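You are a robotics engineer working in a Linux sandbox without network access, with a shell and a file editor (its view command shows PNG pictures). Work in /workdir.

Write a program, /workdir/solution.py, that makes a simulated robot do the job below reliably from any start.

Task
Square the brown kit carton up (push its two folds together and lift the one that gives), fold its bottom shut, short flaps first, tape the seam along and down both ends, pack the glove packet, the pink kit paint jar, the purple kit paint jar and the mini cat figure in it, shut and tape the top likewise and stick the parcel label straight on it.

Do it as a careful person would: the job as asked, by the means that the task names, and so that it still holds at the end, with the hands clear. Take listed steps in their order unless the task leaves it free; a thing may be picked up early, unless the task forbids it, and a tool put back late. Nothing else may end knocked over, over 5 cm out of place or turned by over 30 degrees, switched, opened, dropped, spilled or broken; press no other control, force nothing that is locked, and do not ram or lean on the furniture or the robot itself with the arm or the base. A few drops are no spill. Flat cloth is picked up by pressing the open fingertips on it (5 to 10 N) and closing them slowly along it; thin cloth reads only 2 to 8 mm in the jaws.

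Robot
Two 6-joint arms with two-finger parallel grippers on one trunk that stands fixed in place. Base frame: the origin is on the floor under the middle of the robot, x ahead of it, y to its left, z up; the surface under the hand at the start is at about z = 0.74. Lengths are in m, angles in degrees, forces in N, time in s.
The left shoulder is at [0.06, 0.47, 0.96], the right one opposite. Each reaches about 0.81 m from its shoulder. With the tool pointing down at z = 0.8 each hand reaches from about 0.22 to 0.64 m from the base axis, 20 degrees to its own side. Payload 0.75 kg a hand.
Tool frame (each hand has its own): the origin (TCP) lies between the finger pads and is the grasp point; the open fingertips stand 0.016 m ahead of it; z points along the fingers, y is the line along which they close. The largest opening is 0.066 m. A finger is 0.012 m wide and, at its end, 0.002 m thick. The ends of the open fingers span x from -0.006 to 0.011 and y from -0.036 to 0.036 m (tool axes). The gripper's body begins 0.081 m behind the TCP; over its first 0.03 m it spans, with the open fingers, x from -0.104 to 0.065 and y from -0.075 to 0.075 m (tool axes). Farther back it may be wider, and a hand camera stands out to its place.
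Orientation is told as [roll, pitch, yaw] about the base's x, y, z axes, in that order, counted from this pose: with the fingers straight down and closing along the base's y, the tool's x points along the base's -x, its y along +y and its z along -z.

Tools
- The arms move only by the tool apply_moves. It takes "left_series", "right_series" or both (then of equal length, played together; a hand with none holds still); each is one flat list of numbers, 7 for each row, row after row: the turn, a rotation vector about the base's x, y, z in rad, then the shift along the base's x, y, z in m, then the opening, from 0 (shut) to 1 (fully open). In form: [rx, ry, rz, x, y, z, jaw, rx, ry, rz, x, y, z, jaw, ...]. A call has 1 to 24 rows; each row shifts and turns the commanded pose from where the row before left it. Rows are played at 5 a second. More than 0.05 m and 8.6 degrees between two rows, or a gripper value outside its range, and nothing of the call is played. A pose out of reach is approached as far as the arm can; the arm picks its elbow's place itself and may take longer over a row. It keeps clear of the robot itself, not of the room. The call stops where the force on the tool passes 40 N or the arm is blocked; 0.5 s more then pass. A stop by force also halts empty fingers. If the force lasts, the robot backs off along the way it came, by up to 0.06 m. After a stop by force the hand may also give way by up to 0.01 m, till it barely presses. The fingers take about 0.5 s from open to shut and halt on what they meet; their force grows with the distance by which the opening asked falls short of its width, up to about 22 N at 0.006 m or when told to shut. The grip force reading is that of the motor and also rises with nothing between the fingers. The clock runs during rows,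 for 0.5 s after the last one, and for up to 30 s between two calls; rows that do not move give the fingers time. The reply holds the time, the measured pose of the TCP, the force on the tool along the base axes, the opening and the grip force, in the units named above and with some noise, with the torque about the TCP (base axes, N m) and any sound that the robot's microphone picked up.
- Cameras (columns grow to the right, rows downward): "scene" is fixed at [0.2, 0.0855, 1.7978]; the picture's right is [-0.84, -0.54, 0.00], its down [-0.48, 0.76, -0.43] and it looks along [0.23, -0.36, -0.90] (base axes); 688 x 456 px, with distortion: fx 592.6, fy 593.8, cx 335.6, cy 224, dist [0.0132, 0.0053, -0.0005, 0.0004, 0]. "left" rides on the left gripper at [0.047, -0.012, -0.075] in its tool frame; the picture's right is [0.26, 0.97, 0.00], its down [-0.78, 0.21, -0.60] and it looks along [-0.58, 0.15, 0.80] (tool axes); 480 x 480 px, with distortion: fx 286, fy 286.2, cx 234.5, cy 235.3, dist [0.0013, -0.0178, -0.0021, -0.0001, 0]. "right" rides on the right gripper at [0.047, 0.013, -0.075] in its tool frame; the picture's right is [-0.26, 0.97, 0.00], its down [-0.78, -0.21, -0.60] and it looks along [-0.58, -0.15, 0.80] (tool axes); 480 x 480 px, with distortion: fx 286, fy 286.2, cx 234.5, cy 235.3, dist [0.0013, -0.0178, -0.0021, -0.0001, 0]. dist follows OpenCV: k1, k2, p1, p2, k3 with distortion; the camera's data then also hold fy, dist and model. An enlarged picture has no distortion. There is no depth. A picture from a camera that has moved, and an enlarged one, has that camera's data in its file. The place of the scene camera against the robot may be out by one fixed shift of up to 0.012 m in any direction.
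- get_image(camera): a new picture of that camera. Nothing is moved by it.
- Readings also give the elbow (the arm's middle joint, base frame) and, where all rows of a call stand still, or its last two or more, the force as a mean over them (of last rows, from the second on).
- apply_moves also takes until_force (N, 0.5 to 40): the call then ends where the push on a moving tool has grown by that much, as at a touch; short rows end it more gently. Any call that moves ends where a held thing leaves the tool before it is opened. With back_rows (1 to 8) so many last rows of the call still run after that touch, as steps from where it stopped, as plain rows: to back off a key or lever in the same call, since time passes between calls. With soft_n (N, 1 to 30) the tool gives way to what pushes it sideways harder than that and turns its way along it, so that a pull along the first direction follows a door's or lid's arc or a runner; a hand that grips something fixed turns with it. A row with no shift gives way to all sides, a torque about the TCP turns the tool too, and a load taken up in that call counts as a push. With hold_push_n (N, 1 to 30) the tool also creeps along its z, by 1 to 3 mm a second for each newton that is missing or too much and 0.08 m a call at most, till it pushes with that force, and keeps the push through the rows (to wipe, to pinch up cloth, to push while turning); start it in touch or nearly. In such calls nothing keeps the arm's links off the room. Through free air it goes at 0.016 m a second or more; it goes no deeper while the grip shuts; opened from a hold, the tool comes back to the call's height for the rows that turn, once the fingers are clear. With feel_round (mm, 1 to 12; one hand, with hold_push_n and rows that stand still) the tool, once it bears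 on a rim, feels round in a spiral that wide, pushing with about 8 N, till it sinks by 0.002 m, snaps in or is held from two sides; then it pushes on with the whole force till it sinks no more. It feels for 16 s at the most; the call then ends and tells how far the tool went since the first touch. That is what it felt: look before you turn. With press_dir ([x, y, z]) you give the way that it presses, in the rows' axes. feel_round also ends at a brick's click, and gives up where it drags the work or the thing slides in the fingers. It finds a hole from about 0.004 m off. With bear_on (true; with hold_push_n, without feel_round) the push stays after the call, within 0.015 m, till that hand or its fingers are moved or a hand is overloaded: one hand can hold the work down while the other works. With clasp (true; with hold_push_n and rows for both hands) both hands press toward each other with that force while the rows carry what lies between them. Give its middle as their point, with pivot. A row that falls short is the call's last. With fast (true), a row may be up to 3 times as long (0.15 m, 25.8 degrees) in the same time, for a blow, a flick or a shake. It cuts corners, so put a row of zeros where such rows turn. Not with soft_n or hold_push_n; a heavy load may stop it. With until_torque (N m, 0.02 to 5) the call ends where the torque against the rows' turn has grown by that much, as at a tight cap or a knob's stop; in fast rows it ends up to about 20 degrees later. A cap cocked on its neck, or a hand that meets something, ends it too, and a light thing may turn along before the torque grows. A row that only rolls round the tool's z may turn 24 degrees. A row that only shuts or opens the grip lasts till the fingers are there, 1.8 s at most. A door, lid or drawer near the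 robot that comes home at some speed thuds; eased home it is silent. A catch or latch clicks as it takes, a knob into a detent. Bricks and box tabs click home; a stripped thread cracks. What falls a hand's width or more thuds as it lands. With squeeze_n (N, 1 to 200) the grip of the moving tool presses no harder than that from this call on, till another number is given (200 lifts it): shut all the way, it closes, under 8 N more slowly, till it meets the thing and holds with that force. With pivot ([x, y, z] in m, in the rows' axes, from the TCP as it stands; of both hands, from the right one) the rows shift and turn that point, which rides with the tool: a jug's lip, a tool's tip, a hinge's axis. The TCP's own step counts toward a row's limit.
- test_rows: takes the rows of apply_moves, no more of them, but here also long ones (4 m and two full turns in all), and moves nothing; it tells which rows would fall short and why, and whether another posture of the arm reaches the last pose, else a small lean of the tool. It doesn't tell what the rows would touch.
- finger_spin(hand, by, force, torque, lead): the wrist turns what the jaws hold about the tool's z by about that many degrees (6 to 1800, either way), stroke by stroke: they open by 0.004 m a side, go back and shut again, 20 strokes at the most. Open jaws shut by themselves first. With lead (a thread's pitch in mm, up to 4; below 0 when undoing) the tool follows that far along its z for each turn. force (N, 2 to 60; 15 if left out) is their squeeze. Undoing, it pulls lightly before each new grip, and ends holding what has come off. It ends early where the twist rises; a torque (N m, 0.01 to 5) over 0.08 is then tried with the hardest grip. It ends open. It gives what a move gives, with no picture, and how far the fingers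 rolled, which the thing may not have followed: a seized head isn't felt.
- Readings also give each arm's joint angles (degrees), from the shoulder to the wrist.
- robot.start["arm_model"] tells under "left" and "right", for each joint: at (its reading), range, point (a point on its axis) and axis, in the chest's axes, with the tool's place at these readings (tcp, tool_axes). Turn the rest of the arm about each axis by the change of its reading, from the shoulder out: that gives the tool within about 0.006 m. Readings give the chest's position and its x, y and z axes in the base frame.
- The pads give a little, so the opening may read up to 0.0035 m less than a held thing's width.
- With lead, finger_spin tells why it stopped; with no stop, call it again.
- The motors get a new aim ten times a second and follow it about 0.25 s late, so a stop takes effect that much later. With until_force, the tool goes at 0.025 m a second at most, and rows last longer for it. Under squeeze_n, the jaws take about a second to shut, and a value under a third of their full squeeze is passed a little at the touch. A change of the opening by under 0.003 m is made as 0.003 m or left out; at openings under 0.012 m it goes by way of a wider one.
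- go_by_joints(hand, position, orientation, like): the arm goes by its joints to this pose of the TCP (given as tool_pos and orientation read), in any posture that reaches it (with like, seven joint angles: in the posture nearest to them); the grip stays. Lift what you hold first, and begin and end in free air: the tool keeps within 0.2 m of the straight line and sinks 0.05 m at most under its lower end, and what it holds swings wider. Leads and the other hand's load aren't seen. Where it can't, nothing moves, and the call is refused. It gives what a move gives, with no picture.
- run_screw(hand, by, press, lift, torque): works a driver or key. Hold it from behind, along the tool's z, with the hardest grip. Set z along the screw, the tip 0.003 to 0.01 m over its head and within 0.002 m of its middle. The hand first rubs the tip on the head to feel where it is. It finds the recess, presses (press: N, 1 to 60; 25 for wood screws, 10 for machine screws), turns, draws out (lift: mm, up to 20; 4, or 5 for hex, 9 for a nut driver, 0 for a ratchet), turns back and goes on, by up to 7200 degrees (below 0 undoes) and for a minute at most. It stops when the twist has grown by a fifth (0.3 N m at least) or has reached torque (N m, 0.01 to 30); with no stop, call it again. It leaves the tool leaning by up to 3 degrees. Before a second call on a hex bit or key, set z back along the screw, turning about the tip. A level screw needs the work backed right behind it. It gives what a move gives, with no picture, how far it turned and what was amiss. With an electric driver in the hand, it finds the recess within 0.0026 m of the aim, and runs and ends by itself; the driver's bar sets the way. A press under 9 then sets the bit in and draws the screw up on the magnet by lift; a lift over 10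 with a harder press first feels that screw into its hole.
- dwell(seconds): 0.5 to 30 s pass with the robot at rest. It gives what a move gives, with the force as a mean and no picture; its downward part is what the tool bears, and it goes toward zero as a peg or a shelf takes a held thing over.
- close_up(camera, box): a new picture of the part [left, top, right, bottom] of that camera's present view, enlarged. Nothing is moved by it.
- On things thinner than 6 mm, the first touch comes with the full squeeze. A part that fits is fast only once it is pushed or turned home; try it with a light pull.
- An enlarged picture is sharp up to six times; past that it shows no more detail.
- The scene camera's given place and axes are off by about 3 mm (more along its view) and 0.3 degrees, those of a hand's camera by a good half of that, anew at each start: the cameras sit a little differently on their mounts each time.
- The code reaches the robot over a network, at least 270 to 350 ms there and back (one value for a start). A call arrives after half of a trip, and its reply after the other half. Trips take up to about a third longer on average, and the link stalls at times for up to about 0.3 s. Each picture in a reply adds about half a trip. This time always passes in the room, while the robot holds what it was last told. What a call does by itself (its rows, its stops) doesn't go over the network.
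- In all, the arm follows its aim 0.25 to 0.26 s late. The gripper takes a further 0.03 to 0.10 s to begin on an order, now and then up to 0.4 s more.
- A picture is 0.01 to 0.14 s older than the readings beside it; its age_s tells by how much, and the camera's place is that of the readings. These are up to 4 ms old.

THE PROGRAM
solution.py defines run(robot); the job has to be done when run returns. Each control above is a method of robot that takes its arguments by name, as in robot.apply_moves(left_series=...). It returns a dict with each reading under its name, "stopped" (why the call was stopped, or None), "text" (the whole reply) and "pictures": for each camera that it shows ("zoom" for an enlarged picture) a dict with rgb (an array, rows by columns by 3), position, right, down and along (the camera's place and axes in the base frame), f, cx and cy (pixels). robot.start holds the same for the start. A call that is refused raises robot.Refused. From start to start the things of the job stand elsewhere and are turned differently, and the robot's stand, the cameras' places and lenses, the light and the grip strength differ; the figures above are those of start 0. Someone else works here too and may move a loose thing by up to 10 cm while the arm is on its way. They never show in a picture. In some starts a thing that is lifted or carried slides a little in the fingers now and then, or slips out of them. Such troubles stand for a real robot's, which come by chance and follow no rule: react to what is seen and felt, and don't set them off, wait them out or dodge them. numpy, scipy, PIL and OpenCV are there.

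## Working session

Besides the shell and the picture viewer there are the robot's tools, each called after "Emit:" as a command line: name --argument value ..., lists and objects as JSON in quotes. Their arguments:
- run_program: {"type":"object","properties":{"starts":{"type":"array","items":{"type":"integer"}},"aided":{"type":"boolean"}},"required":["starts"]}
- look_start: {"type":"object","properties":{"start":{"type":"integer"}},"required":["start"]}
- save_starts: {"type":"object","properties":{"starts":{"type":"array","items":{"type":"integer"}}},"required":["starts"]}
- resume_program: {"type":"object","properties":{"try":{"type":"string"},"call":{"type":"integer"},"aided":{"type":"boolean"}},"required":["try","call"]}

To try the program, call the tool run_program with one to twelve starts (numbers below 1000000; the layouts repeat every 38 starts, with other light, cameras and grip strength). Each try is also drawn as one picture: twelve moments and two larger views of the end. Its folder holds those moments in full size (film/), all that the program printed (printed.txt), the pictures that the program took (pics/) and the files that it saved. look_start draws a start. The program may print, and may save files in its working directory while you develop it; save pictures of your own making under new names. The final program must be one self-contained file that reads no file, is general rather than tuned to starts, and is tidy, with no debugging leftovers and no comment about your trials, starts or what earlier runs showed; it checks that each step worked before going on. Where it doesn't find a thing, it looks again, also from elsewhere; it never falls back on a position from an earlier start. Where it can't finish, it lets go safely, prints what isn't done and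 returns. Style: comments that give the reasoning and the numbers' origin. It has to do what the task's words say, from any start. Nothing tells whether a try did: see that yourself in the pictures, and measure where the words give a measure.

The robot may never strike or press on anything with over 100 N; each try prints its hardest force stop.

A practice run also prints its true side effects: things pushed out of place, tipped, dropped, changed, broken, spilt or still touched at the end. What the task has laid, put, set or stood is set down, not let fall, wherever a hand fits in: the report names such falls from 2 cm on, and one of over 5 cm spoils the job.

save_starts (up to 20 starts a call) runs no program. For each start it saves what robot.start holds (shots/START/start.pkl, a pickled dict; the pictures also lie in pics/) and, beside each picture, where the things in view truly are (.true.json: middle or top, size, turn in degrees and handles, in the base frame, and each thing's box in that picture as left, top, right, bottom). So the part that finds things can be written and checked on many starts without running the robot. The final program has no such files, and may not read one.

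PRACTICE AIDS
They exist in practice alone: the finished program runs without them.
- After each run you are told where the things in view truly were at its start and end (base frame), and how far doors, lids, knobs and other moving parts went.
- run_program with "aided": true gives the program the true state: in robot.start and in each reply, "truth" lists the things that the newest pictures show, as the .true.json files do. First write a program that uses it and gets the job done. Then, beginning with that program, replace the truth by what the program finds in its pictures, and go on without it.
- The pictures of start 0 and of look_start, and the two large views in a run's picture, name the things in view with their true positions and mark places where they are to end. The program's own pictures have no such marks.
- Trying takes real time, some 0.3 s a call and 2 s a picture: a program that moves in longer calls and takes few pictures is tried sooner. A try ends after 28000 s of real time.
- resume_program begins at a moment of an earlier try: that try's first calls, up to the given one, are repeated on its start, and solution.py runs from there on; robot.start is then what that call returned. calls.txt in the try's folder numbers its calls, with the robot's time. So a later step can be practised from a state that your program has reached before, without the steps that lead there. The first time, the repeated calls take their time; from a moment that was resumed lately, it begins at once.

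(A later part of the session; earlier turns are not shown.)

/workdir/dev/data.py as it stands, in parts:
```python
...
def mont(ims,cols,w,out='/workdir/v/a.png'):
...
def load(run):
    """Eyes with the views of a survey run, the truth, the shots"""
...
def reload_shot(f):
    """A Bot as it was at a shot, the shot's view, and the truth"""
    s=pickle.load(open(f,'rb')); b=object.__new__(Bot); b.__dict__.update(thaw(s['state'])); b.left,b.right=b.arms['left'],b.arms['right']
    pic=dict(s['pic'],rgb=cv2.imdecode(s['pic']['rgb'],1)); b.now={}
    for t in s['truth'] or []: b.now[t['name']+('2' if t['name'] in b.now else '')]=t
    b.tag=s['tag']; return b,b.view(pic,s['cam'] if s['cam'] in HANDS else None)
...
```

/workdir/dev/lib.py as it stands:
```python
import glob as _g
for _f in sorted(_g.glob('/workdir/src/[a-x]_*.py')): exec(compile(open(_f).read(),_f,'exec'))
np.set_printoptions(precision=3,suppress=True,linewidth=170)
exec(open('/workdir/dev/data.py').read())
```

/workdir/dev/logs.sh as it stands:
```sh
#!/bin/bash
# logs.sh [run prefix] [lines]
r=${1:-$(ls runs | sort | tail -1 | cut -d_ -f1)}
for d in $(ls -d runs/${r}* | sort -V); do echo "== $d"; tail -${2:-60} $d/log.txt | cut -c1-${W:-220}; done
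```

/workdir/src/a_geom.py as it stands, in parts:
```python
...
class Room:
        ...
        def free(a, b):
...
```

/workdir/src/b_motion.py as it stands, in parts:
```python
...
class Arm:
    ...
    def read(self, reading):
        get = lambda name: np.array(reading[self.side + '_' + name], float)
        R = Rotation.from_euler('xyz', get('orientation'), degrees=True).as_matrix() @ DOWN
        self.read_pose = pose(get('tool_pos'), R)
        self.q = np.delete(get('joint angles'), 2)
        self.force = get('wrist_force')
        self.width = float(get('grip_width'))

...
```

Emit:
resume_program --try "103_start6" --call 179 --aided true

```text
start 6: the program ran to its end; ended at 392 s after 19 calls; force stops 0; side effects: none; picture: runs/104_start6/film.png
truly, at the start (base frame, m): brown kit carton middle [0.396, -0.014, 0.742], turned -108.0 degrees; glove packet middle [0.352, 0.351, 0.753], turned 67.0 degrees; brown kit carton inside top [0.354, -0.001, 0.818], turned -108.0 degrees; kit paint jar middle [0.338, 0.231, 0.765], turned 96.0 degrees; kit paint jar middle [0.474, 0.252, 0.765], turned -142.0 degrees; mini cat figure middle [0.442, 0.174, 0.778], turned -100.0 degrees; parcel label middle [0.602, 0.171, 0.815], turned -111.0 degrees; brown kit carton left wall middle [0.407, 0.019, 0.748], turned to 2.0 degrees (shut 90.0, open 0.0); brown kit carton front bottom flap middle [0.311, 0.013, 0.742], turned to 0.0 degrees (shut 90.0, open 0.0); brown kit carton back wall middle [0.351, -0.157, 0.751], turned to 178.0 degrees (shut 90.0, open 0.0); brown kit carton left bottom flap middle [0.326, 0.045, 0.748], turned to 0.0 degrees (shut 90.0, open 0.0); brown kit carton back bottom flap middle [0.266, -0.13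, 0.751], turned to 0.0 degrees (shut 90.0, open 0.0); brown kit carton front top flap middle [0.481, -0.041, 0.742], turned to 0.0 degrees (shut 90.0, open 0.0); brown kit carton left top flap middle [0.488, -0.006, 0.748], turned to 0.0 degrees (shut 90.0, open 0.0); brown kit carton back top flap middle [0.435, -0.184, 0.751], turned to 0.0 degrees (shut 90.0, open 0.0); label feeder middle [0.627, 0.162, 0.777], turned -111.0 degrees
truly, at the end (base frame, m): brown kit carton middle [0.322, -0.196, 0.866], turned -50.0 degrees; glove packet middle [0.352, 0.351, 0.753], turned 67.0 degrees; brown kit carton inside top [0.381, -0.147, 0.911], turned -50.0 degrees; kit paint jar middle [0.338, 0.231, 0.765], turned 96.0 degrees; kit paint jar middle [0.474, 0.252, 0.765], turned -142.0 degrees; mini cat figure middle [0.442, 0.174, 0.778], turned -100.0 degrees; parcel label middle [0.602, 0.171, 0.815], turned -111.0 degrees; brown kit carton front bottom flap middle [0.345, -0.176, 0.94], turned to 53.0 degrees (shut 90.0, open 0.0); brown kit carton right bottom flap middle [0.431, -0.204, 0.908], turned to 97.5 degrees (shut 90.0, open 0.0); brown kit carton right wall middle [0.455, -0.234, 0.866], turned to 87.9 degrees (shut 90.0, open 0.0); red tape gun middle [0.456, -0.524, 0.769], turned 9.0 degrees; brown kit carton front top flap middle [0.323, -0.195, 0.778], turned to 2.0 degrees (shut 90.0, open 0.0); brown kit carton back bottom flap middle [0.421, -0.12, 0.942], turned to 50.2 degrees (shut 90.0, open 0.0); brown kit carton left bottom flap middle [0.334, -0.093, 0.91], turned to 94.9 degrees (shut 90.0, open 0.0); brown kit carton right top flap middle [0.454, -0.234, 0.782], turned to -0.0 degrees (shut 90.0, open 0.0); brown kit carton left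 wall middle [0.311, -0.063, 0.866], turned to 87.9 degrees (shut 90.0, open 0.0)
truly, parts that move: brown kit carton left wall turns from 90 (shut) to 0 (open) degrees: 2 at the start, 2 to 135 on the way, 87.9 at the end; brown kit carton front bottom flap turns from 90 (shut) to 0 (open) degrees: 0 at the start, -6.6 to 90.5 on the way, 53 at the end; brown kit carton back wall turns from 90 (shut) to 0 (open) degrees: 178 at the start, 45 to 178 on the way, 92.1 at the end; brown kit carton left bottom flap turns from 90 (shut) to 0 (open) degrees: 0 at the start, 0 to 157.2 on the way, 94.9 at the end; brown kit carton back bottom flap turns from 90 (shut) to 0 (open) degrees: 0 at the start, -7.6 to 86.6 on the way, 50.2 at the end; brown kit carton front top flap turns from 90 (shut) to 0 (open) degrees: 0 at the start, 0 to 9.6 on the way, 2 at the end; brown kit carton left top flap turns from 90 (shut) to 0 (open) degrees: 0 at the start, 0 to 0 on the way, 0 at the end; brown kit carton back top flap turns from 90 (shut) to 0 (open) degrees: 0 at the start, 0 to 8.3 on the way, 1.4 at the end
```

```bash
cd /workdir; dev/logs.sh
```

```text
== runs/104_start6
resumed 179 ['survey', 'clear_table', 'square_up', 'shut_bottom']
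179 best fold_long>bend left [0.0, -44.0, 335.0, -0.6] 10
179 best fold_long>bend right [0.0, -40.0, 315.0, 0.0] 9
185  L[3, 3, 1][27, -82, 56] R[0, 1, -3][33, 82, 53] [383, -150, 917] h128.9 sk2.6 n95 f98 l2 r5
186  L[11, 10, 0][24, -75, 54] R[-3, 0, -5][34, 74, 52] [383, -147, 917] h130.0 sk2.6 n95 f98 l10 r11
187  L[15, 12, 6][22, -57, 57] R[-3, 0, -4][32, 62, 53] [384, -146, 917] h130.1 sk2.6 n95 f98 l26 r23
188  L[11, 7, 13][21, -39, 56] R[-1, 1, 0][32, 48, 50] [384, -146, 917] h130.0 sk2.6 n95 f98 l40 r37
189  L[10, 6, 16][22, -30, 46] R[0, 3, 3][32, 39, 42] [385, -145, 917] h130.1 sk2.6 n95 f98 l51 r48
190  L[8, 4, 18][22, -24, 36] R[-1, 3, 4][32, 31, 30] [383, -147, 917] h129.9 sk2.3 n95 f98 l60 r63
191  L[4, 2, 18][23, -17, 23] R[-1, 4, 2][32, 26, 15] [383, -147, 917] h129.9 sk2.1 n95 f98 l72 r79
192  L[3, 1, 19][23, -14, 11] R[0, 4, 2][31, 23, 3] [383, -146, 917] h130.0 sk2.0 n95 f98 l84 r90
198  [383, -146, 917] h130.0 sk2.1 n95 f98 l50 r53 d[2, 6],1
```

```bash
cd /workdir; cat > /tmp/v0.py <<'E'
exec(open('/workdir/dev/lib.py').read())
L=[]
for f in sorted(glob.glob('/workdir/runs/*/shot_*.pkl')):
    if int(f.split('/')[3][:3])<82: continue
    s=pickle.load(open(f,'rb'))
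    if s['cam']=='scene' and s['pic']['rgb'].size and 'dist' not in s['pic'] and s['tag'].split('>')[-1] in ('square_up','shut_bottom','seal','swivel','flip','fill','shift_box','shut_top','') and s['truth']: L.append((f,s['tag']))
print(len(L)); import collections; print(collections.Counter(t for f,t in L))
pickle.dump(L,open('/workdir/dev/boxshots.pkl','wb'))
pick=[x for x in L if '103_start8' in x[0]]+[x for x in L if '103_start2' in x[0]][-1:]+[x for x in L if '103_start4' in x[0]][-1:]
ims=[]
for f,t in pick[1:]:
    b,v=reload_shot(f); ims.append(v.rgb*(0.5+0.5*v.free[...,None]))
print([t for f,t in pick[1:]]); mont(ims,4,400)
E
python3 /tmp/v0.py
```

```text
160
Counter({'square_up': 71, 'shut_bottom': 42, 'seal': 23, '': 9, 'fill>shift_box': 4, 'shut_top': 4, 'flip': 3, 'swivel': 2, 'fill': 2})
['square_up', 'square_up', 'square_up', 'shut_bottom', 'shut_bottom', 'shut_bottom', 'seal', 'seal', 'swivel', 'flip', 'fill', 'fill>shift_box', 'fill>shift_box', 'shut_top', 'seal', 'seal', 'square_up', 'shut_bottom']
```

View /workdir/v/a.png

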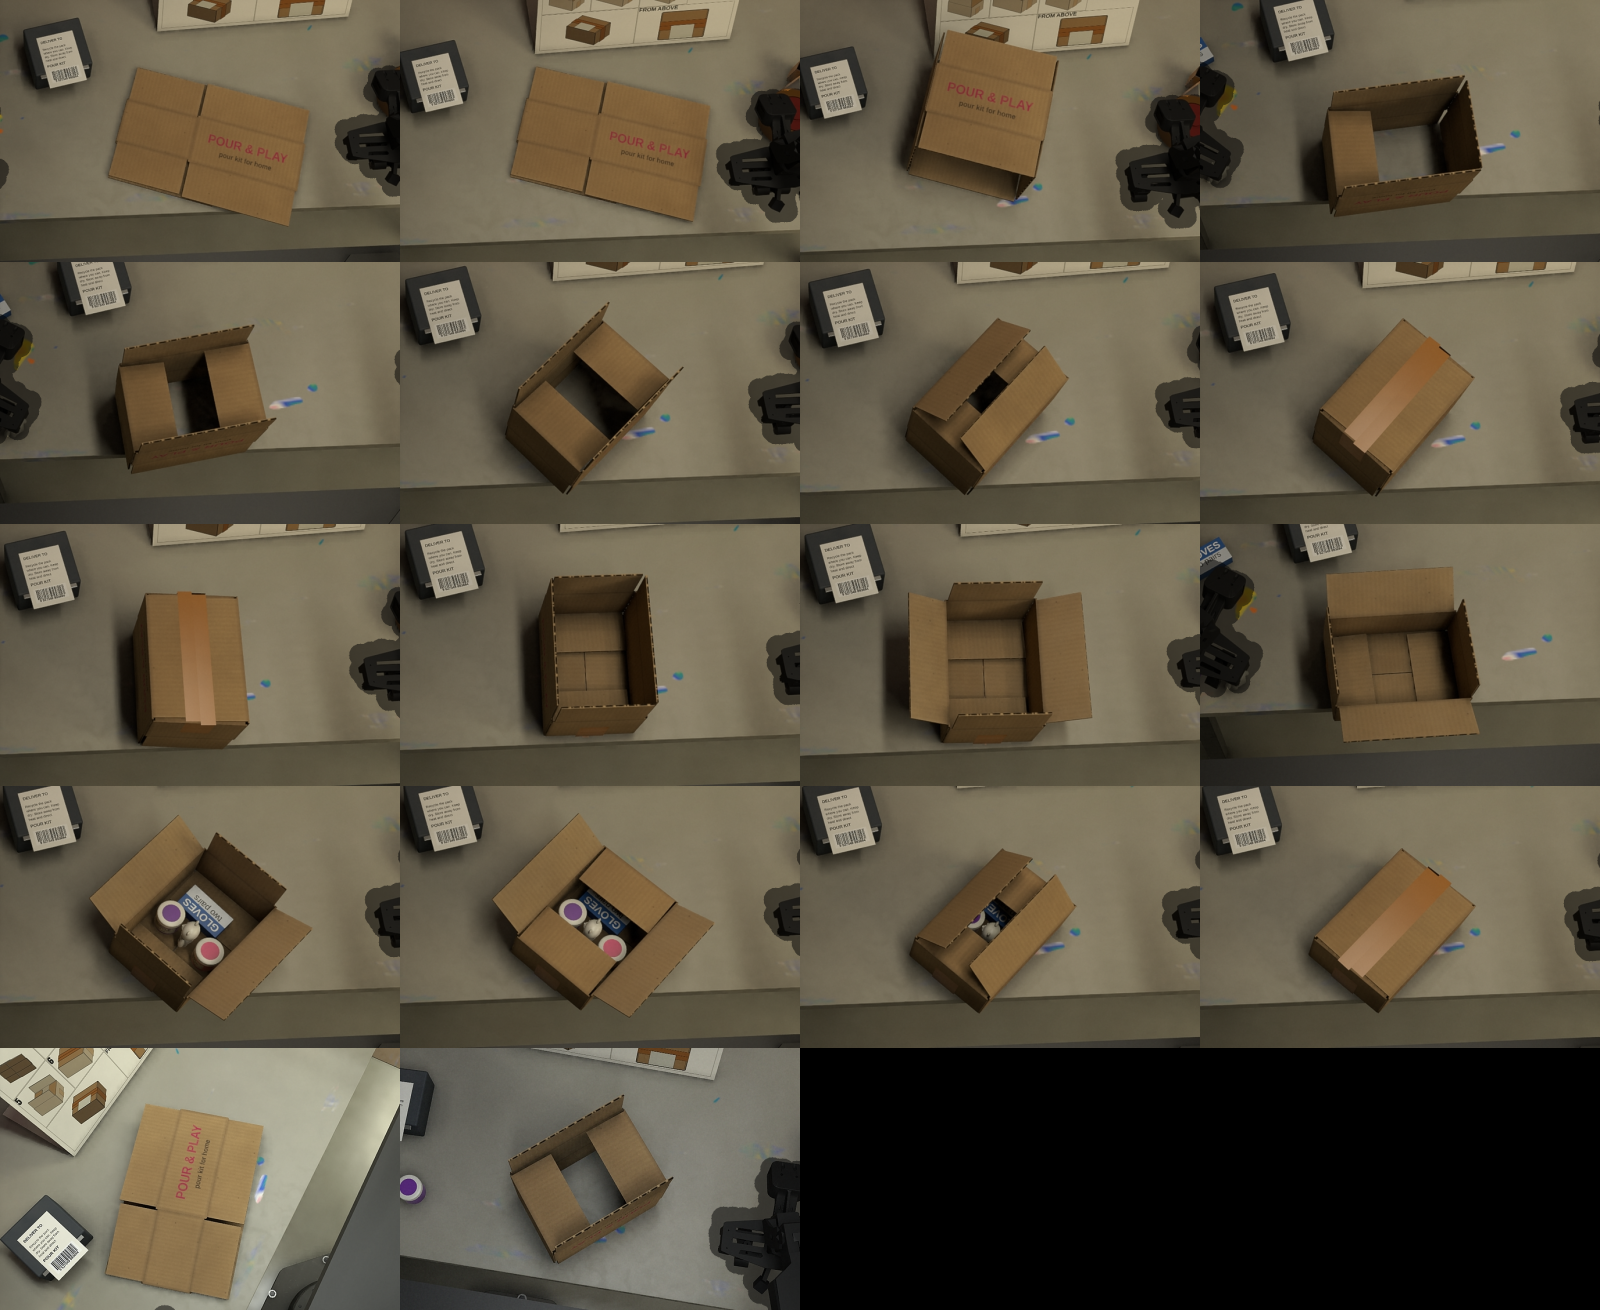

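```bash
cd /workdir; ls; wc -l src/*.py; cat src/a_geom.py src/b_motion.py
```

```text
dev
exp
old
pics
runs
shots
solution.py
src
src_old
start0
v
   277 src/a_geom.py
   260 src/b_motion.py
   279 src/c_vision.py
    88 src/d_carton.py
   257 src/e_eyes.py
   137 src/g_fold.py
   137 src/h_pack.py
   189 src/i_tape.py
   157 src/j_open.py
   132 src/k_job.py
   159 src/x_dev.py
  2072 total
import re
from itertools import chain, product

import cv2
import numpy as np
from scipy import ndimage
from scipy.optimize import least_squares
from scipy.spatial import cKDTree
from scipy.spatial.transform import Rotation

# ---------------------------------------------------------------- geometry
# Poses are 4 x 4 matrices in the base frame; lengths are in m and angles in degrees.

X, Y, Z = np.eye(3)
TABLE = 0.74
HANDS, OTHER = ('left', 'right'), {'left': 'right', 'right': 'left'}
DOWN = np.diag([-1.0, 1.0, -1.0])  # the tool's axes at orientation [0, 0, 0]


class Trouble(Exception):
    """A step can't go on as planned."""


def vec(*a):
    return np.array(a, float)


def norm(v):
    return float(np.linalg.norm(v))


def unit(v):
    return np.asarray(v, float) / norm(v)


def cos(a):
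    return np.cos(np.radians(a))


def sin(a):
    return np.sin(np.radians(a))


def tan(a):
    return np.tan(np.radians(a))


def wrap(a, period=360):
    return (a + period / 2) % period - period / 2


def heading(v):
    return float(np.degrees(np.arctan2(v[1], v[0])))


def rot(axis, angle):
    x, y, z = unit(axis)
    k = np.array([[0, -z, y], [z, 0, -x], [-y, x, 0]])
    return np.eye(3) + sin(angle) * k + (1 - cos(angle)) * k @ k


def spin(v):
    """The rotation of a rotation vector given in degrees."""
    return rot(v, norm(v)) if norm(v) > 1e-12 else np.eye(3)


def pose(p=(0, 0, 0), R=np.eye(3)):
    T = np.eye(4)
    T[:3, :3], T[:3, 3] = R, p
    return T


def inv(T):
    return pose(-T[:3, :3].T @ T[:3, 3], T[:3, :3].T)


def at(T, p):
    return np.asarray(p, float) @ T[:3, :3].T + T[:3, 3]


def shifted(T, d):
    return pose(T[:3, 3] + d, T[:3, :3])


def turned(T, axis, angle, about=None):
    about = T[:3, 3] if about is None else np.asarray(about, float)
    R = rot(axis, angle)
    return pose(about + R @ (T[:3, 3] - about), R @ T[:3, :3])


def tool(p, z, y):
    """The tool at p with its fingers along z, closing as nearly along y as that allows."""
    z = unit(z)
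    y = unit(y - z * (z @ y))
    return pose(p, np.column_stack([np.cross(y, z), y, z]))


def fingers(tip, z, y):
    """The same for the point between the fingertips, which is 16 mm ahead of the TCP."""
    T = tool(tip, z, y)
    return shifted(T, -T[:3, :3] @ vec(0.003, 0, 0.016))


def turn_between(A, B):
    """The rotation vector, in rad about the base's axes, that takes pose A to pose B."""
    return Rotation.from_matrix(B[:3, :3] @ A[:3, :3].T).as_rotvec()


def between(A, B, share):
    R = spin(share * np.degrees(turn_between(A, B))) @ A[:3, :3]
    return pose(A[:3, 3] + share * (B[:3, 3] - A[:3, 3]), R)


# ---------------------------------------------------------------- the arms
# Link lengths and joint ranges are those of robot.start["arm_model"]. Its third joint is
# fixed, which leaves six; the left arm is the mirror image of the right one.

SHOULDER = {'left': vec(0.06, 0.47, 0.96), 'right': vec(0.06, -0.47, 0.96)}
MIRROR = {'left': vec(-1, 1, 1, -1, 1, -1), 'right': np.ones(6)}
UPPER_ARM, FOREARM, HAND = np.hypot(0.3, 0.06), 0.3, 0.2
CRANK = np.degrees(np.arctan2(0.06, 0.3))
LOWEST = vec(-175, -104, 2, -175, -105, -175)
HIGHEST = vec(175, 70, 178, 175, 126, 175)


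def links(side, q):
    """The tool's pose, the elbow, the wrist and the six joint axes at the joint angles q."""
    q = q * MIRROR[side]
    waist = rot(Z, q[0])
    elbow = SHOULDER[side] + waist @ rot(Y, q[1] + CRANK)[:, 2] * UPPER_ARM
    fore = waist @ rot(Y, q[1] + q[2])
    wrist = elbow + fore[:, 2] * FOREARM
    rolled = fore @ rot(Z, q[3])
    R = rolled @ rot(Y, q[4]) @ rot(Z, q[5])
    axes = np.array([Z, waist[:, 1], waist[:, 1], fore[:, 2], rolled[:, 1], R[:, 2]])
    return pose(wrist + R[:, 2] * HAND, R), elbow, wrist, axes * MIRROR[side][:, None]


def fk(side, q):
    return links(side, q)[0]


def ik(side, T, give=1e-6):
    """The joint angles for the tool pose T, or None if the arm would miss it by more than give.
    The wrist is always bent the same way, since rows can't take it through its straight pose."""
    w = T[:3, 3] - HAND * T[:3, 2] - SHOULDER[side]
    out = np.hypot(w[0], w[1])
    c = np.clip((w @ w - UPPER_ARM ** 2 - FOREARM ** 2) / (2 * UPPER_ARM * FOREARM), -1, 0.97)
    lean = heading([w[2], out]) - heading([UPPER_ARM + FOREARM * c, FOREARM * np.sqrt(1 - c * c)])
    lean = min(lean, HIGHEST[1] + CRANK - 1e-6)
    fore = vec(w[2] - UPPER_ARM * cos(lean), out - UPPER_ARM * sin(lean))
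    pitch = heading(fore) % 360
    M = (rot(Z, heading(w)) @ rot(Y, pitch)).T @ T[:3, :3]
    wrist = heading(M[:, 2]), np.degrees(np.arccos(np.clip(M[2, 2], -1, 1))), heading([-M[2, 0], M[2, 1]])
    q = vec(heading(w), lean - CRANK, pitch - lean + CRANK, *wrist) * MIRROR[side]
    return q if abs(norm(fore) - FOREARM) < give and (q >= LOWEST).all() and (q <= HIGHEST).all() else None


# ---------------------------------------------------------------- room to move
# The hand is taken as points on a few solids, measured in the scene camera's pictures and
# checked against the gripper's given size. Everything else is taken as boxes.


def solid(near, far, step=0.009):
    """Points on the skin between two rectangles (z, x from, x to, y from, y to) across the tool."""
    points = []
    count = int(abs(near[0] - far[0]) / step) + 2
    for k, (z, x0, x1, y0, y1) in enumerate(np.linspace(near, far, count)):
        xs, ys = (np.linspace(a, b, int(abs(b - a) / step) + 2) for a, b in ((x0, x1), (y0, y1)))
        points += [(x, y, z) for x in xs for y in ys if k in (0, count - 1) or x in (x0, x1) or y in (y0, y1)]
    return np.array(points)


FINGER = np.vstack([solid((0.016, -0.0015, 0.008, 0, 0.002), (-0.04, -0.023, 0.022, 0, 0.022)),
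                    solid((-0.048, -0.023, 0.022, 0, 0.023), (-0.081, -0.022, 0.014, 0, 0.028), 0.014)])
PALM = np.vstack([solid((-0.081, -0.028, 0.01, -0.075, 0.075), (-0.106, -0.028, 0.01, -0.075, 0.075), 0.012),
                  solid((-0.083, -0.035, 0.02, -0.03, 0.03), (-0.2, -0.025, 0.025, -0.03, 0.03), 0.018),
                  solid((-0.097, -0.104, -0.075, -0.022, 0.022), (-0.135, -0.095, -0.03, -0.022, 0.022), 0.014)])
LENS = solid((-0.072, 0.043, 0.06, 0.005, 0.024), (-0.092, 0.04, 0.065, 0.005, 0.024), 0.01)
LINK_RADIUS = 0.045


def hand_points(side, width):
    """The gripper in the tool's frame, with the fingers that far apart."""
    finger = FINGER + Y * width / 2
    return np.vstack([finger, finger * vec(1, -1, 1), PALM, LENS * vec(1, 1 if side == 'right' else -1, 1)])


def link_points(side, q):
    """Points along the middle of the upper arm and the forearm."""
    _, elbow, wrist, _ = links(side, q)
    return np.vstack([np.linspace(SHOULDER[side], elbow, 7), np.linspace(elbow, wrist, 10)])


def gap(points, boxes):
    """The least distance from the points to boxes given as (pose, size); below 0 inside one."""
    least = 0.1
    middle = points.mean(0)
    spread = np.sqrt(((points - middle) ** 2).sum(1).max())
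    for T, size in boxes:
        half = np.asarray(size) / 2
        if (np.abs((middle - T[:3, 3]) @ T[:3, :3]) - half).max() - spread < least:
            d = np.abs((points - T[:3, 3]) @ T[:3, :3]) - half
            d = d[d.max(1) < max(least, 0)]
            if len(d):
                least = min(least, (np.linalg.norm(np.maximum(d, 0), axis=1) + np.minimum(d.max(1), 0)).min())
    return least


def slack(side, q):
    """How far an arm is from stretching, from its joints' ends and from a straight wrist, where
    it would have to whirl. One degree counts as 2 mm."""
    stretch = norm(links(side, q)[2] - SHOULDER[side])
    return min(0.595 - stretch, 0.002 * min(np.minimum(q - LOWEST, HIGHEST - q).min(), q[4] - 8))


# The table, at its largest, and the arms' platform.
FURNITURE = [(pose((0.65, 0, TABLE - 0.1)), (1.0, 3.0, 0.2)), (pose((-0.04, 0, 0.635)), (0.446, 1.3, 0.4))]


class Room:
    """What one arm has to keep clear of: the furniture, some boxes and the other arm."""

    def __init__(self, arm, other, boxes, width, beside=None):
        self.arm, self.boxes = arm, FURNITURE + list(boxes)
        self.points = np.vstack([hand_points(arm.side, width), arm.load])
        track = [other.aim] if beside is None else [other.joints_for(T) for T in beside]
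        points = np.vstack([hand_points(other.side, other.width), other.load])
        self.hand = cKDTree(np.vstack([at(other.true_pose(q), points) for q in track]))
        self.limb = cKDTree(np.vstack([link_points(other.side, q + other.zero) for q in track]))

    def clearance(self, q):
        points = at(self.arm.true_pose(q), self.points)
        limb = link_points(self.arm.side, q + self.arm.zero)
        near = lambda tree, some: tree.query(some, distance_upper_bound=0.15)[0].min()
        # Both arms may be out of place, so they keep 8 mm more from each other than from things.
        arms = min(near(self.hand, points[::4]), near(self.limb, limb) - 2 * LINK_RADIUS,
                   min(near(self.limb, points[::4]), near(self.hand, limb)) - LINK_RADIUS) - 0.008
        return min(arms, gap(points, self.boxes), gap(limb[4:], self.boxes) - LINK_RADIUS)

    def route(self, start, goal):
        """Joint angles to pass on the way, found by growing a random tree from either end."""
        ends = [(q, self.clearance(q)) for q in (start, goal)]

        def free(a, b):
            count = int(np.abs(b - a).max() / 2.5) + 2
            for k in sorted(range(1, count + 1), key=lambda k: -(k & -k)):
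                q = a + (b - a) * k / count
                # 25 mm in the open, less where the way begins or ends close to something.
                need = min([0.025] + [had - 0.003 + 0.001 * np.abs(q - end).max() for end, had in ends])
                if self.clearance(q) < need:
                    return False
            return True

        if free(start, goal):
            return [goal]
        random = np.random.default_rng(0)
        trees = [[start]], [[goal]]
        for n in range(400):
            scatter = min(6 + n / 4, 35)
            via = start + (goal - start) * random.uniform(-0.1, 1.1)
            via = via + scatter * (random.normal(size=6) * vec(0.6, 0.6, 0.6, 1, 1, 1) - vec(0, 0.6, 0, 0, 0, 0))
            via = np.clip(via, np.maximum(LOWEST, vec(-175, -80, 20, -175, 12, -175)), HIGHEST - 5)
            if self.clearance(via) < 0.025:
                continue
            joined = []
            for tree in trees:
                nearest = sorted(tree[1:], key=lambda way: np.abs(way[-1] - via).sum())[:2]
                joined.append(next((way for way in tree[:1] + nearest if free(way[-1], via)), None))
            if all(way is not None for way in joined):
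                return joined[0][1:] + [via] + joined[1][::-1]
            for tree, way in zip(trees, joined):
                if way is not None:
                    tree.append(way + [via])
        raise Trouble(f'the {self.arm.side} hand finds no free way')


# ---------------------------------------------------------------- moving
# A soft joint rests short of its command by its friction and sags under the arm's weight.
# Both are added to the command beforehand. The figures, in degrees, are fits of commanded
# against read joint angles; the sag's are per metre of lever of the elbow, wrist and TCP.

FRICTION = vec(0.2, 1.03, 0.48, 0.32, 0.26, 0.27)
SAG = np.array([[0, 0, 0], [1.66, 0.88, 1.53], [0, 1.55, -0.48], [0, 0, 3.25], [0, 0, 0.9], [0, 0, 0]])
OPENING = 0.066
HOME = {'left': tool((0.28, 0.27, 1.03), -Z, rot(Z, -30) @ Y), 'right': tool((0.28, -0.42, 1.03), -Z, Y)}


class Arm:
    def __init__(self, side, reading):
        self.side = side
        self.zero = np.zeros(6)  # true minus read joint angles
        self.base = np.eye(4)  # takes the shoulder from its nominal place to its true one
        self.bias = np.zeros(6)  # tracking error that friction and sag don't explain
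        self.way = np.zeros(6)  # the way each joint last moved, -1 to 1
        self.jaw = 1.0
        self.load = np.zeros((0, 3))  # points on what the hand holds, in the tool's frame
        self.read(reading)
        self.restart()

    def read(self, reading):
        get = lambda name: np.array(reading[self.side + '_' + name], float)
        R = Rotation.from_euler('xyz', get('orientation'), degrees=True).as_matrix() @ DOWN
        self.read_pose = pose(get('tool_pos'), R)
        self.q = np.delete(get('joint angles'), 2)
        self.force = get('wrist_force')
        self.width = float(get('grip_width'))

    def restart(self):
        """After a stop the robot's own aim lies where the tool is."""
        self.sent, self.aim = self.read_pose, self.q

    def true_pose(self, q):
        return self.base @ fk(self.side, q + self.zero)

    @property
    def tcp(self):
        return self.true_pose(self.q)

    @property
    def goal(self):
        return self.true_pose(self.aim)

    @property
    def lag(self):
        """How far the tool is held off its goal."""
        return self.tcp[:3, 3] - self.goal[:3, 3]

    @property
    def stiffness(self):
        """In N/m, for a push from below; the shoulder gives most, at about 150 N m/rad."""
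        return 150 / norm((self.goal[:3, 3] - SHOULDER[self.side])[:2]) ** 2

    def joints_for(self, T, give=1e-6):
        q = ik(self.side, inv(self.base) @ T, give)
        return None if q is None else q - self.zero

    def sag(self, q):
        T, elbow, wrist, axes = links(self.side, q)
        pivots = np.array([SHOULDER[self.side]] * 2 + [elbow] + [wrist] * 3)
        levers = [-np.cross(axes, p - pivots)[:, 2] for p in (elbow, wrist, T[:3, 3])]
        return (SAG * np.transpose(levers)).sum(1)

    def command(self, q):
        """The pose to ask for so that the joints go on from their last aim to q."""
        self.way = np.clip(self.way + (q - self.aim) / 0.15, -1, 1)
        self.aim = q
        return fk(self.side, q + FRICTION * self.way - self.sag(q) - self.bias)


class Body:
    def __init__(self, robot):
        self.robot = robot
        self.heard = []
        self.arms = {side: Arm(side, robot.start) for side in HANDS}
        self.left, self.right = self.arms['left'], self.arms['right']

    def call(self, name, **arguments):
        reply = getattr(self.robot, name)(**arguments)
        self.heard += re.findall('rip|snap|thud', ' '.join(re.findall('heard:.*', reply['text'])))
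        if 'left_tool_pos' in reply:
            for arm in self.arms.values():
                arm.read(reply)
        return reply

    def play(self, tracks, jaws=None, rest=0, **options):
        """Plays lists of joint angles, one row each, and tells whether they ran to their end."""
        for side, jaw in (jaws or {}).items():
            self.arms[side].jaw = float(np.clip(jaw / OPENING, 0, 1))
        arms = [self.arms[side] for side in HANDS if side in tracks or side in (jaws or {})]
        count = max([len(track) for track in tracks.values()] + [1])
        rows = []
        for i in range(count):
            poses = [arm.command(tracks[arm.side][i]) if arm.side in tracks else arm.sent for arm in arms]
            steps = [np.r_[turn_between(arm.sent, T), T[:3, 3] - arm.sent[:3, 3]] for arm, T in zip(arms, poses)]
            parts = int(max(max(norm(s[:3]) / 0.148, norm(s[3:]) / 0.049) for s in steps)) + 1
            rows += [[s / parts for s in steps]] * parts
            for arm, T in zip(arms, poses):
                arm.sent = T
        rows += [[np.zeros(6)] * len(arms)] * rest
        for first in range(0, len(rows), 24):
            series = {arm.side + '_series': [float(a) for row in rows[first:first + 24] for a in (*row[k], arm.jaw)]
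                      for k, arm in enumerate(arms)}
            reply = self.call('apply_moves', **series, **options)
            if reply['stopped'] or 'out of reach' in reply['text']:
                for arm in arms:
                    arm.restart()
                    if not reply['stopped']:  # the rows ended early, but the aim still bears the arm
                        arm.sent = arm.command(arm.q)
                return False
        return True

    def move(self, paths, speed=0.15, turn=35, **options):
        """Moves the tools in step along straight lines through the poses of their paths."""
        paths = {side: [path] if isinstance(path, np.ndarray) else path for side, path in paths.items()}
        last = {side: self.arms[side].goal for side in paths}
        tracks = {side: [self.arms[side].aim] for side in paths}
        for poses in zip(*paths.values()):
            ends = dict(zip(paths, poses))
            seconds = max(max(norm(T[:3, 3] - last[side][:3, 3]) / speed,
                              np.degrees(norm(turn_between(last[side], T))) / turn) for side, T in ends.items())
            count = max(1, int(np.ceil(5 * seconds - 0.01)))
            for side, T in ends.items():
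                for i in range(count):
                    q = self.arms[side].joints_for(between(last[side], T, (i + 1) / count), 0.01)
                    if q is None or np.abs(q - tracks[side][-1]).max() > 60:
                        raise Trouble(f'the {side} hand cannot reach {np.round(T[:3, 3], 2)}')
                    tracks[side].append(q)
            last = ends
        return self.play({side: track[1:] for side, track in tracks.items()}, **options)

    def swing(self, side, stations, **options):
        """Moves by straight lines in joint space."""
        track = [self.arms[side].aim]
        self.arms[side].bias = np.zeros(6)  # it holds for one posture only
        for q in stations:
            way = [fk(side, p) for p in np.linspace(track[-1], q, 9)]
            length = max(norm(B[:3, 3] - A[:3, 3]) / 0.042 for A, B in zip(way, way[1:]))
            turn = max(norm(turn_between(A, B)) / 0.135 for A, B in zip(way, way[1:]))
            count = int(max(8 * length, 8 * turn, np.abs(q - track[-1]).max() / 10)) + 1
            track += list(np.linspace(track[-1], q, count + 1)[1:])
        return self.play({side: track[1:]}, **options)

    def room(self, side, boxes, width=None, beside=None):
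        arm = self.arms[side]
        return Room(arm, self.arms[OTHER[side]], boxes, arm.width if width is None else width, beside)

    def travel(self, side, T, boxes, width=None):
        """Takes a hand through free air to T, round these boxes, and sets its opening on the way."""
        arm = self.arms[side]
        goal = arm.joints_for(T, 0.005)
        if goal is None:
            raise Trouble(f'the {side} hand cannot reach {np.round(T[:3, 3], 2)}')
        stations = self.room(side, boxes, max(arm.width, width or 0)).route(arm.aim, goal)
        return self.swing(side, stations, jaws=None if width is None else {side: width})

    def rate(self, side, paths, boxes, width=0.0, beside=None, enough=0.03):
        """The room and reach left by the best of these paths, each a list of poses, and its index.
        The arm must also be able to aim 35 mm below the last pose, as it does to press."""
        arm, room = self.arms[side], self.room(side, boxes, width, beside)
        ranked = []
        for index, path in enumerate(paths):
            track = [arm.joints_for(T) for T in path + [shifted(path[-1], -0.035 * Z)]]
            if all(q is not None for q in track) and np.abs(np.diff(track, axis=0)).max() < 90:
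                del track[-1]
                reach = min(slack(side, q + arm.zero) for q in track)
                # Among paths with equal room, those that are easily reached come first.
                bonus = 0.1 * min(reach, 0.06) - 2e-5 * np.abs(track[0] - arm.aim).sum()
                ranked.append((min(reach, enough), bonus, index, track))
        best, choice = -1, (-1, None)
        for score, bonus, index, track in sorted(ranked, key=lambda r: -r[0] - r[1]):
            for q in track[::-1]:
                if score + bonus > best:
                    score = min(score, room.clearance(q))
            if score + bonus > best:
                best, choice = score + bonus, (score, index)
        return choice

    def best(self, side, make, options, boxes, width=0.0, beside=None, steps=()):
        """The option for which make gives the path with the most room. Where that is under 15 mm,
        the option's numbers are then varied by these steps for as long as it helps."""
        room, way = -1, None
        for _ in range(8):
            options = list(options)
            more, index = self.rate(side, [make(*option) for option in options], boxes, width, beside)
            if more < room + 0.0003:
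                break
            room, way = more, options[index]
            options = [np.add(way, change) for change in product(*[{-step, 0, step} for step in steps]) if steps and room < 0.015]
        if room < 0:
            raise Trouble(f'the {side} hand has no room')
        return way

    def jump(self, side, q):
        """Goes by the robot's own planner, if that agrees; it also makes the aim known exactly."""
        arm = self.arms[side]
        before = arm.aim
        T = arm.command(q)
        angles = Rotation.from_matrix(T[:3, :3] @ DOWN).as_euler('xyz', degrees=True)
        try:
            self.call('go_by_joints', hand=side, position=T[:3, 3].tolist(), orientation=angles.tolist(),
                      like=np.insert(q, 2, 0).tolist())
        except self.robot.Refused:
            arm.aim = before
            return False
        arm.sent = T
        return True

    def settle(self, *sides, within=0.002, tries=3):
        """Takes out what is left of the tracking error. The tools have to be free of contact."""
        for _ in range(tries):
            arms = [self.arms[side] for side in sides]
            arms = [arm for arm in arms if norm(arm.lag) > within or norm(turn_between(arm.tcp, arm.goal)) > 0.02]
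            if not arms:
                return
            for arm in arms:
                error = arm.q - arm.aim
                off = np.abs(error) > 0.12
                arm.bias = np.clip(arm.bias + off * error * np.where(error * arm.way < 0, 1, 0.7), -4, 4)
                arm.way = np.where(off, -np.sign(error), arm.way)
            self.play({arm.side: [arm.aim] for arm in arms})

    def trace(self, paths, most=0.012, speed=0.05):
        """Follows paths under a light load: each step adds what the tool fell short by in the
        one before, up to a limit, so that the force stays small where something is in the way."""
        extra = {side: np.zeros(3) for side in paths}
        for poses in zip(*paths.values()):
            if not self.move({side: shifted(T, extra[side]) for side, T in zip(paths, poses)}, speed=speed):
                return False
            for side, T in zip(paths, poses):
                extra[side] = extra[side] + 0.8 * (T[:3, 3] - self.arms[side].tcp[:3, 3])
                extra[side] *= min(1, most / max(norm(extra[side]), 1e-9))
        return True

    def grip(self, side, width, **options):
        return self.play({}, jaws={side: width}, **options)

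    def shift(self, side, by, **options):
        return self.move({side: shifted(self.arms[side].goal, by)}, **options)

    def back_off(self, *sides, by=0.04):
        """Goes up and back, which needs less reach than straight up."""
        goals = {side: self.arms[side].goal for side in sides}
        self.move({side: shifted(T, by * unit(Z - T[:3, 2])) for side, T in goals.items()}, speed=0.1)

    def lower(self, sides, force=3.5, most=0.045):
        """Goes down in small steps until each hand bears with about that force."""
        arms = [self.arms[side] for side in sides]
        wanted = {arm: arm.lag[2] + max(force / arm.stiffness, 0.0025) for arm in arms}
        floor = {arm: arm.goal[2, 3] - most for arm in arms}
        while arms:
            steps = {arm: np.clip(wanted[arm] - arm.lag[2] + 0.0005, 0.002, 0.012) for arm in arms}
            if not self.move({arm.side: shifted(arm.goal, -steps[arm] * Z) for arm in arms}, speed=0.04):
                return
            arms = [arm for arm in arms if arm.lag[2] < wanted[arm] and arm.goal[2, 3] > floor[arm]]
```

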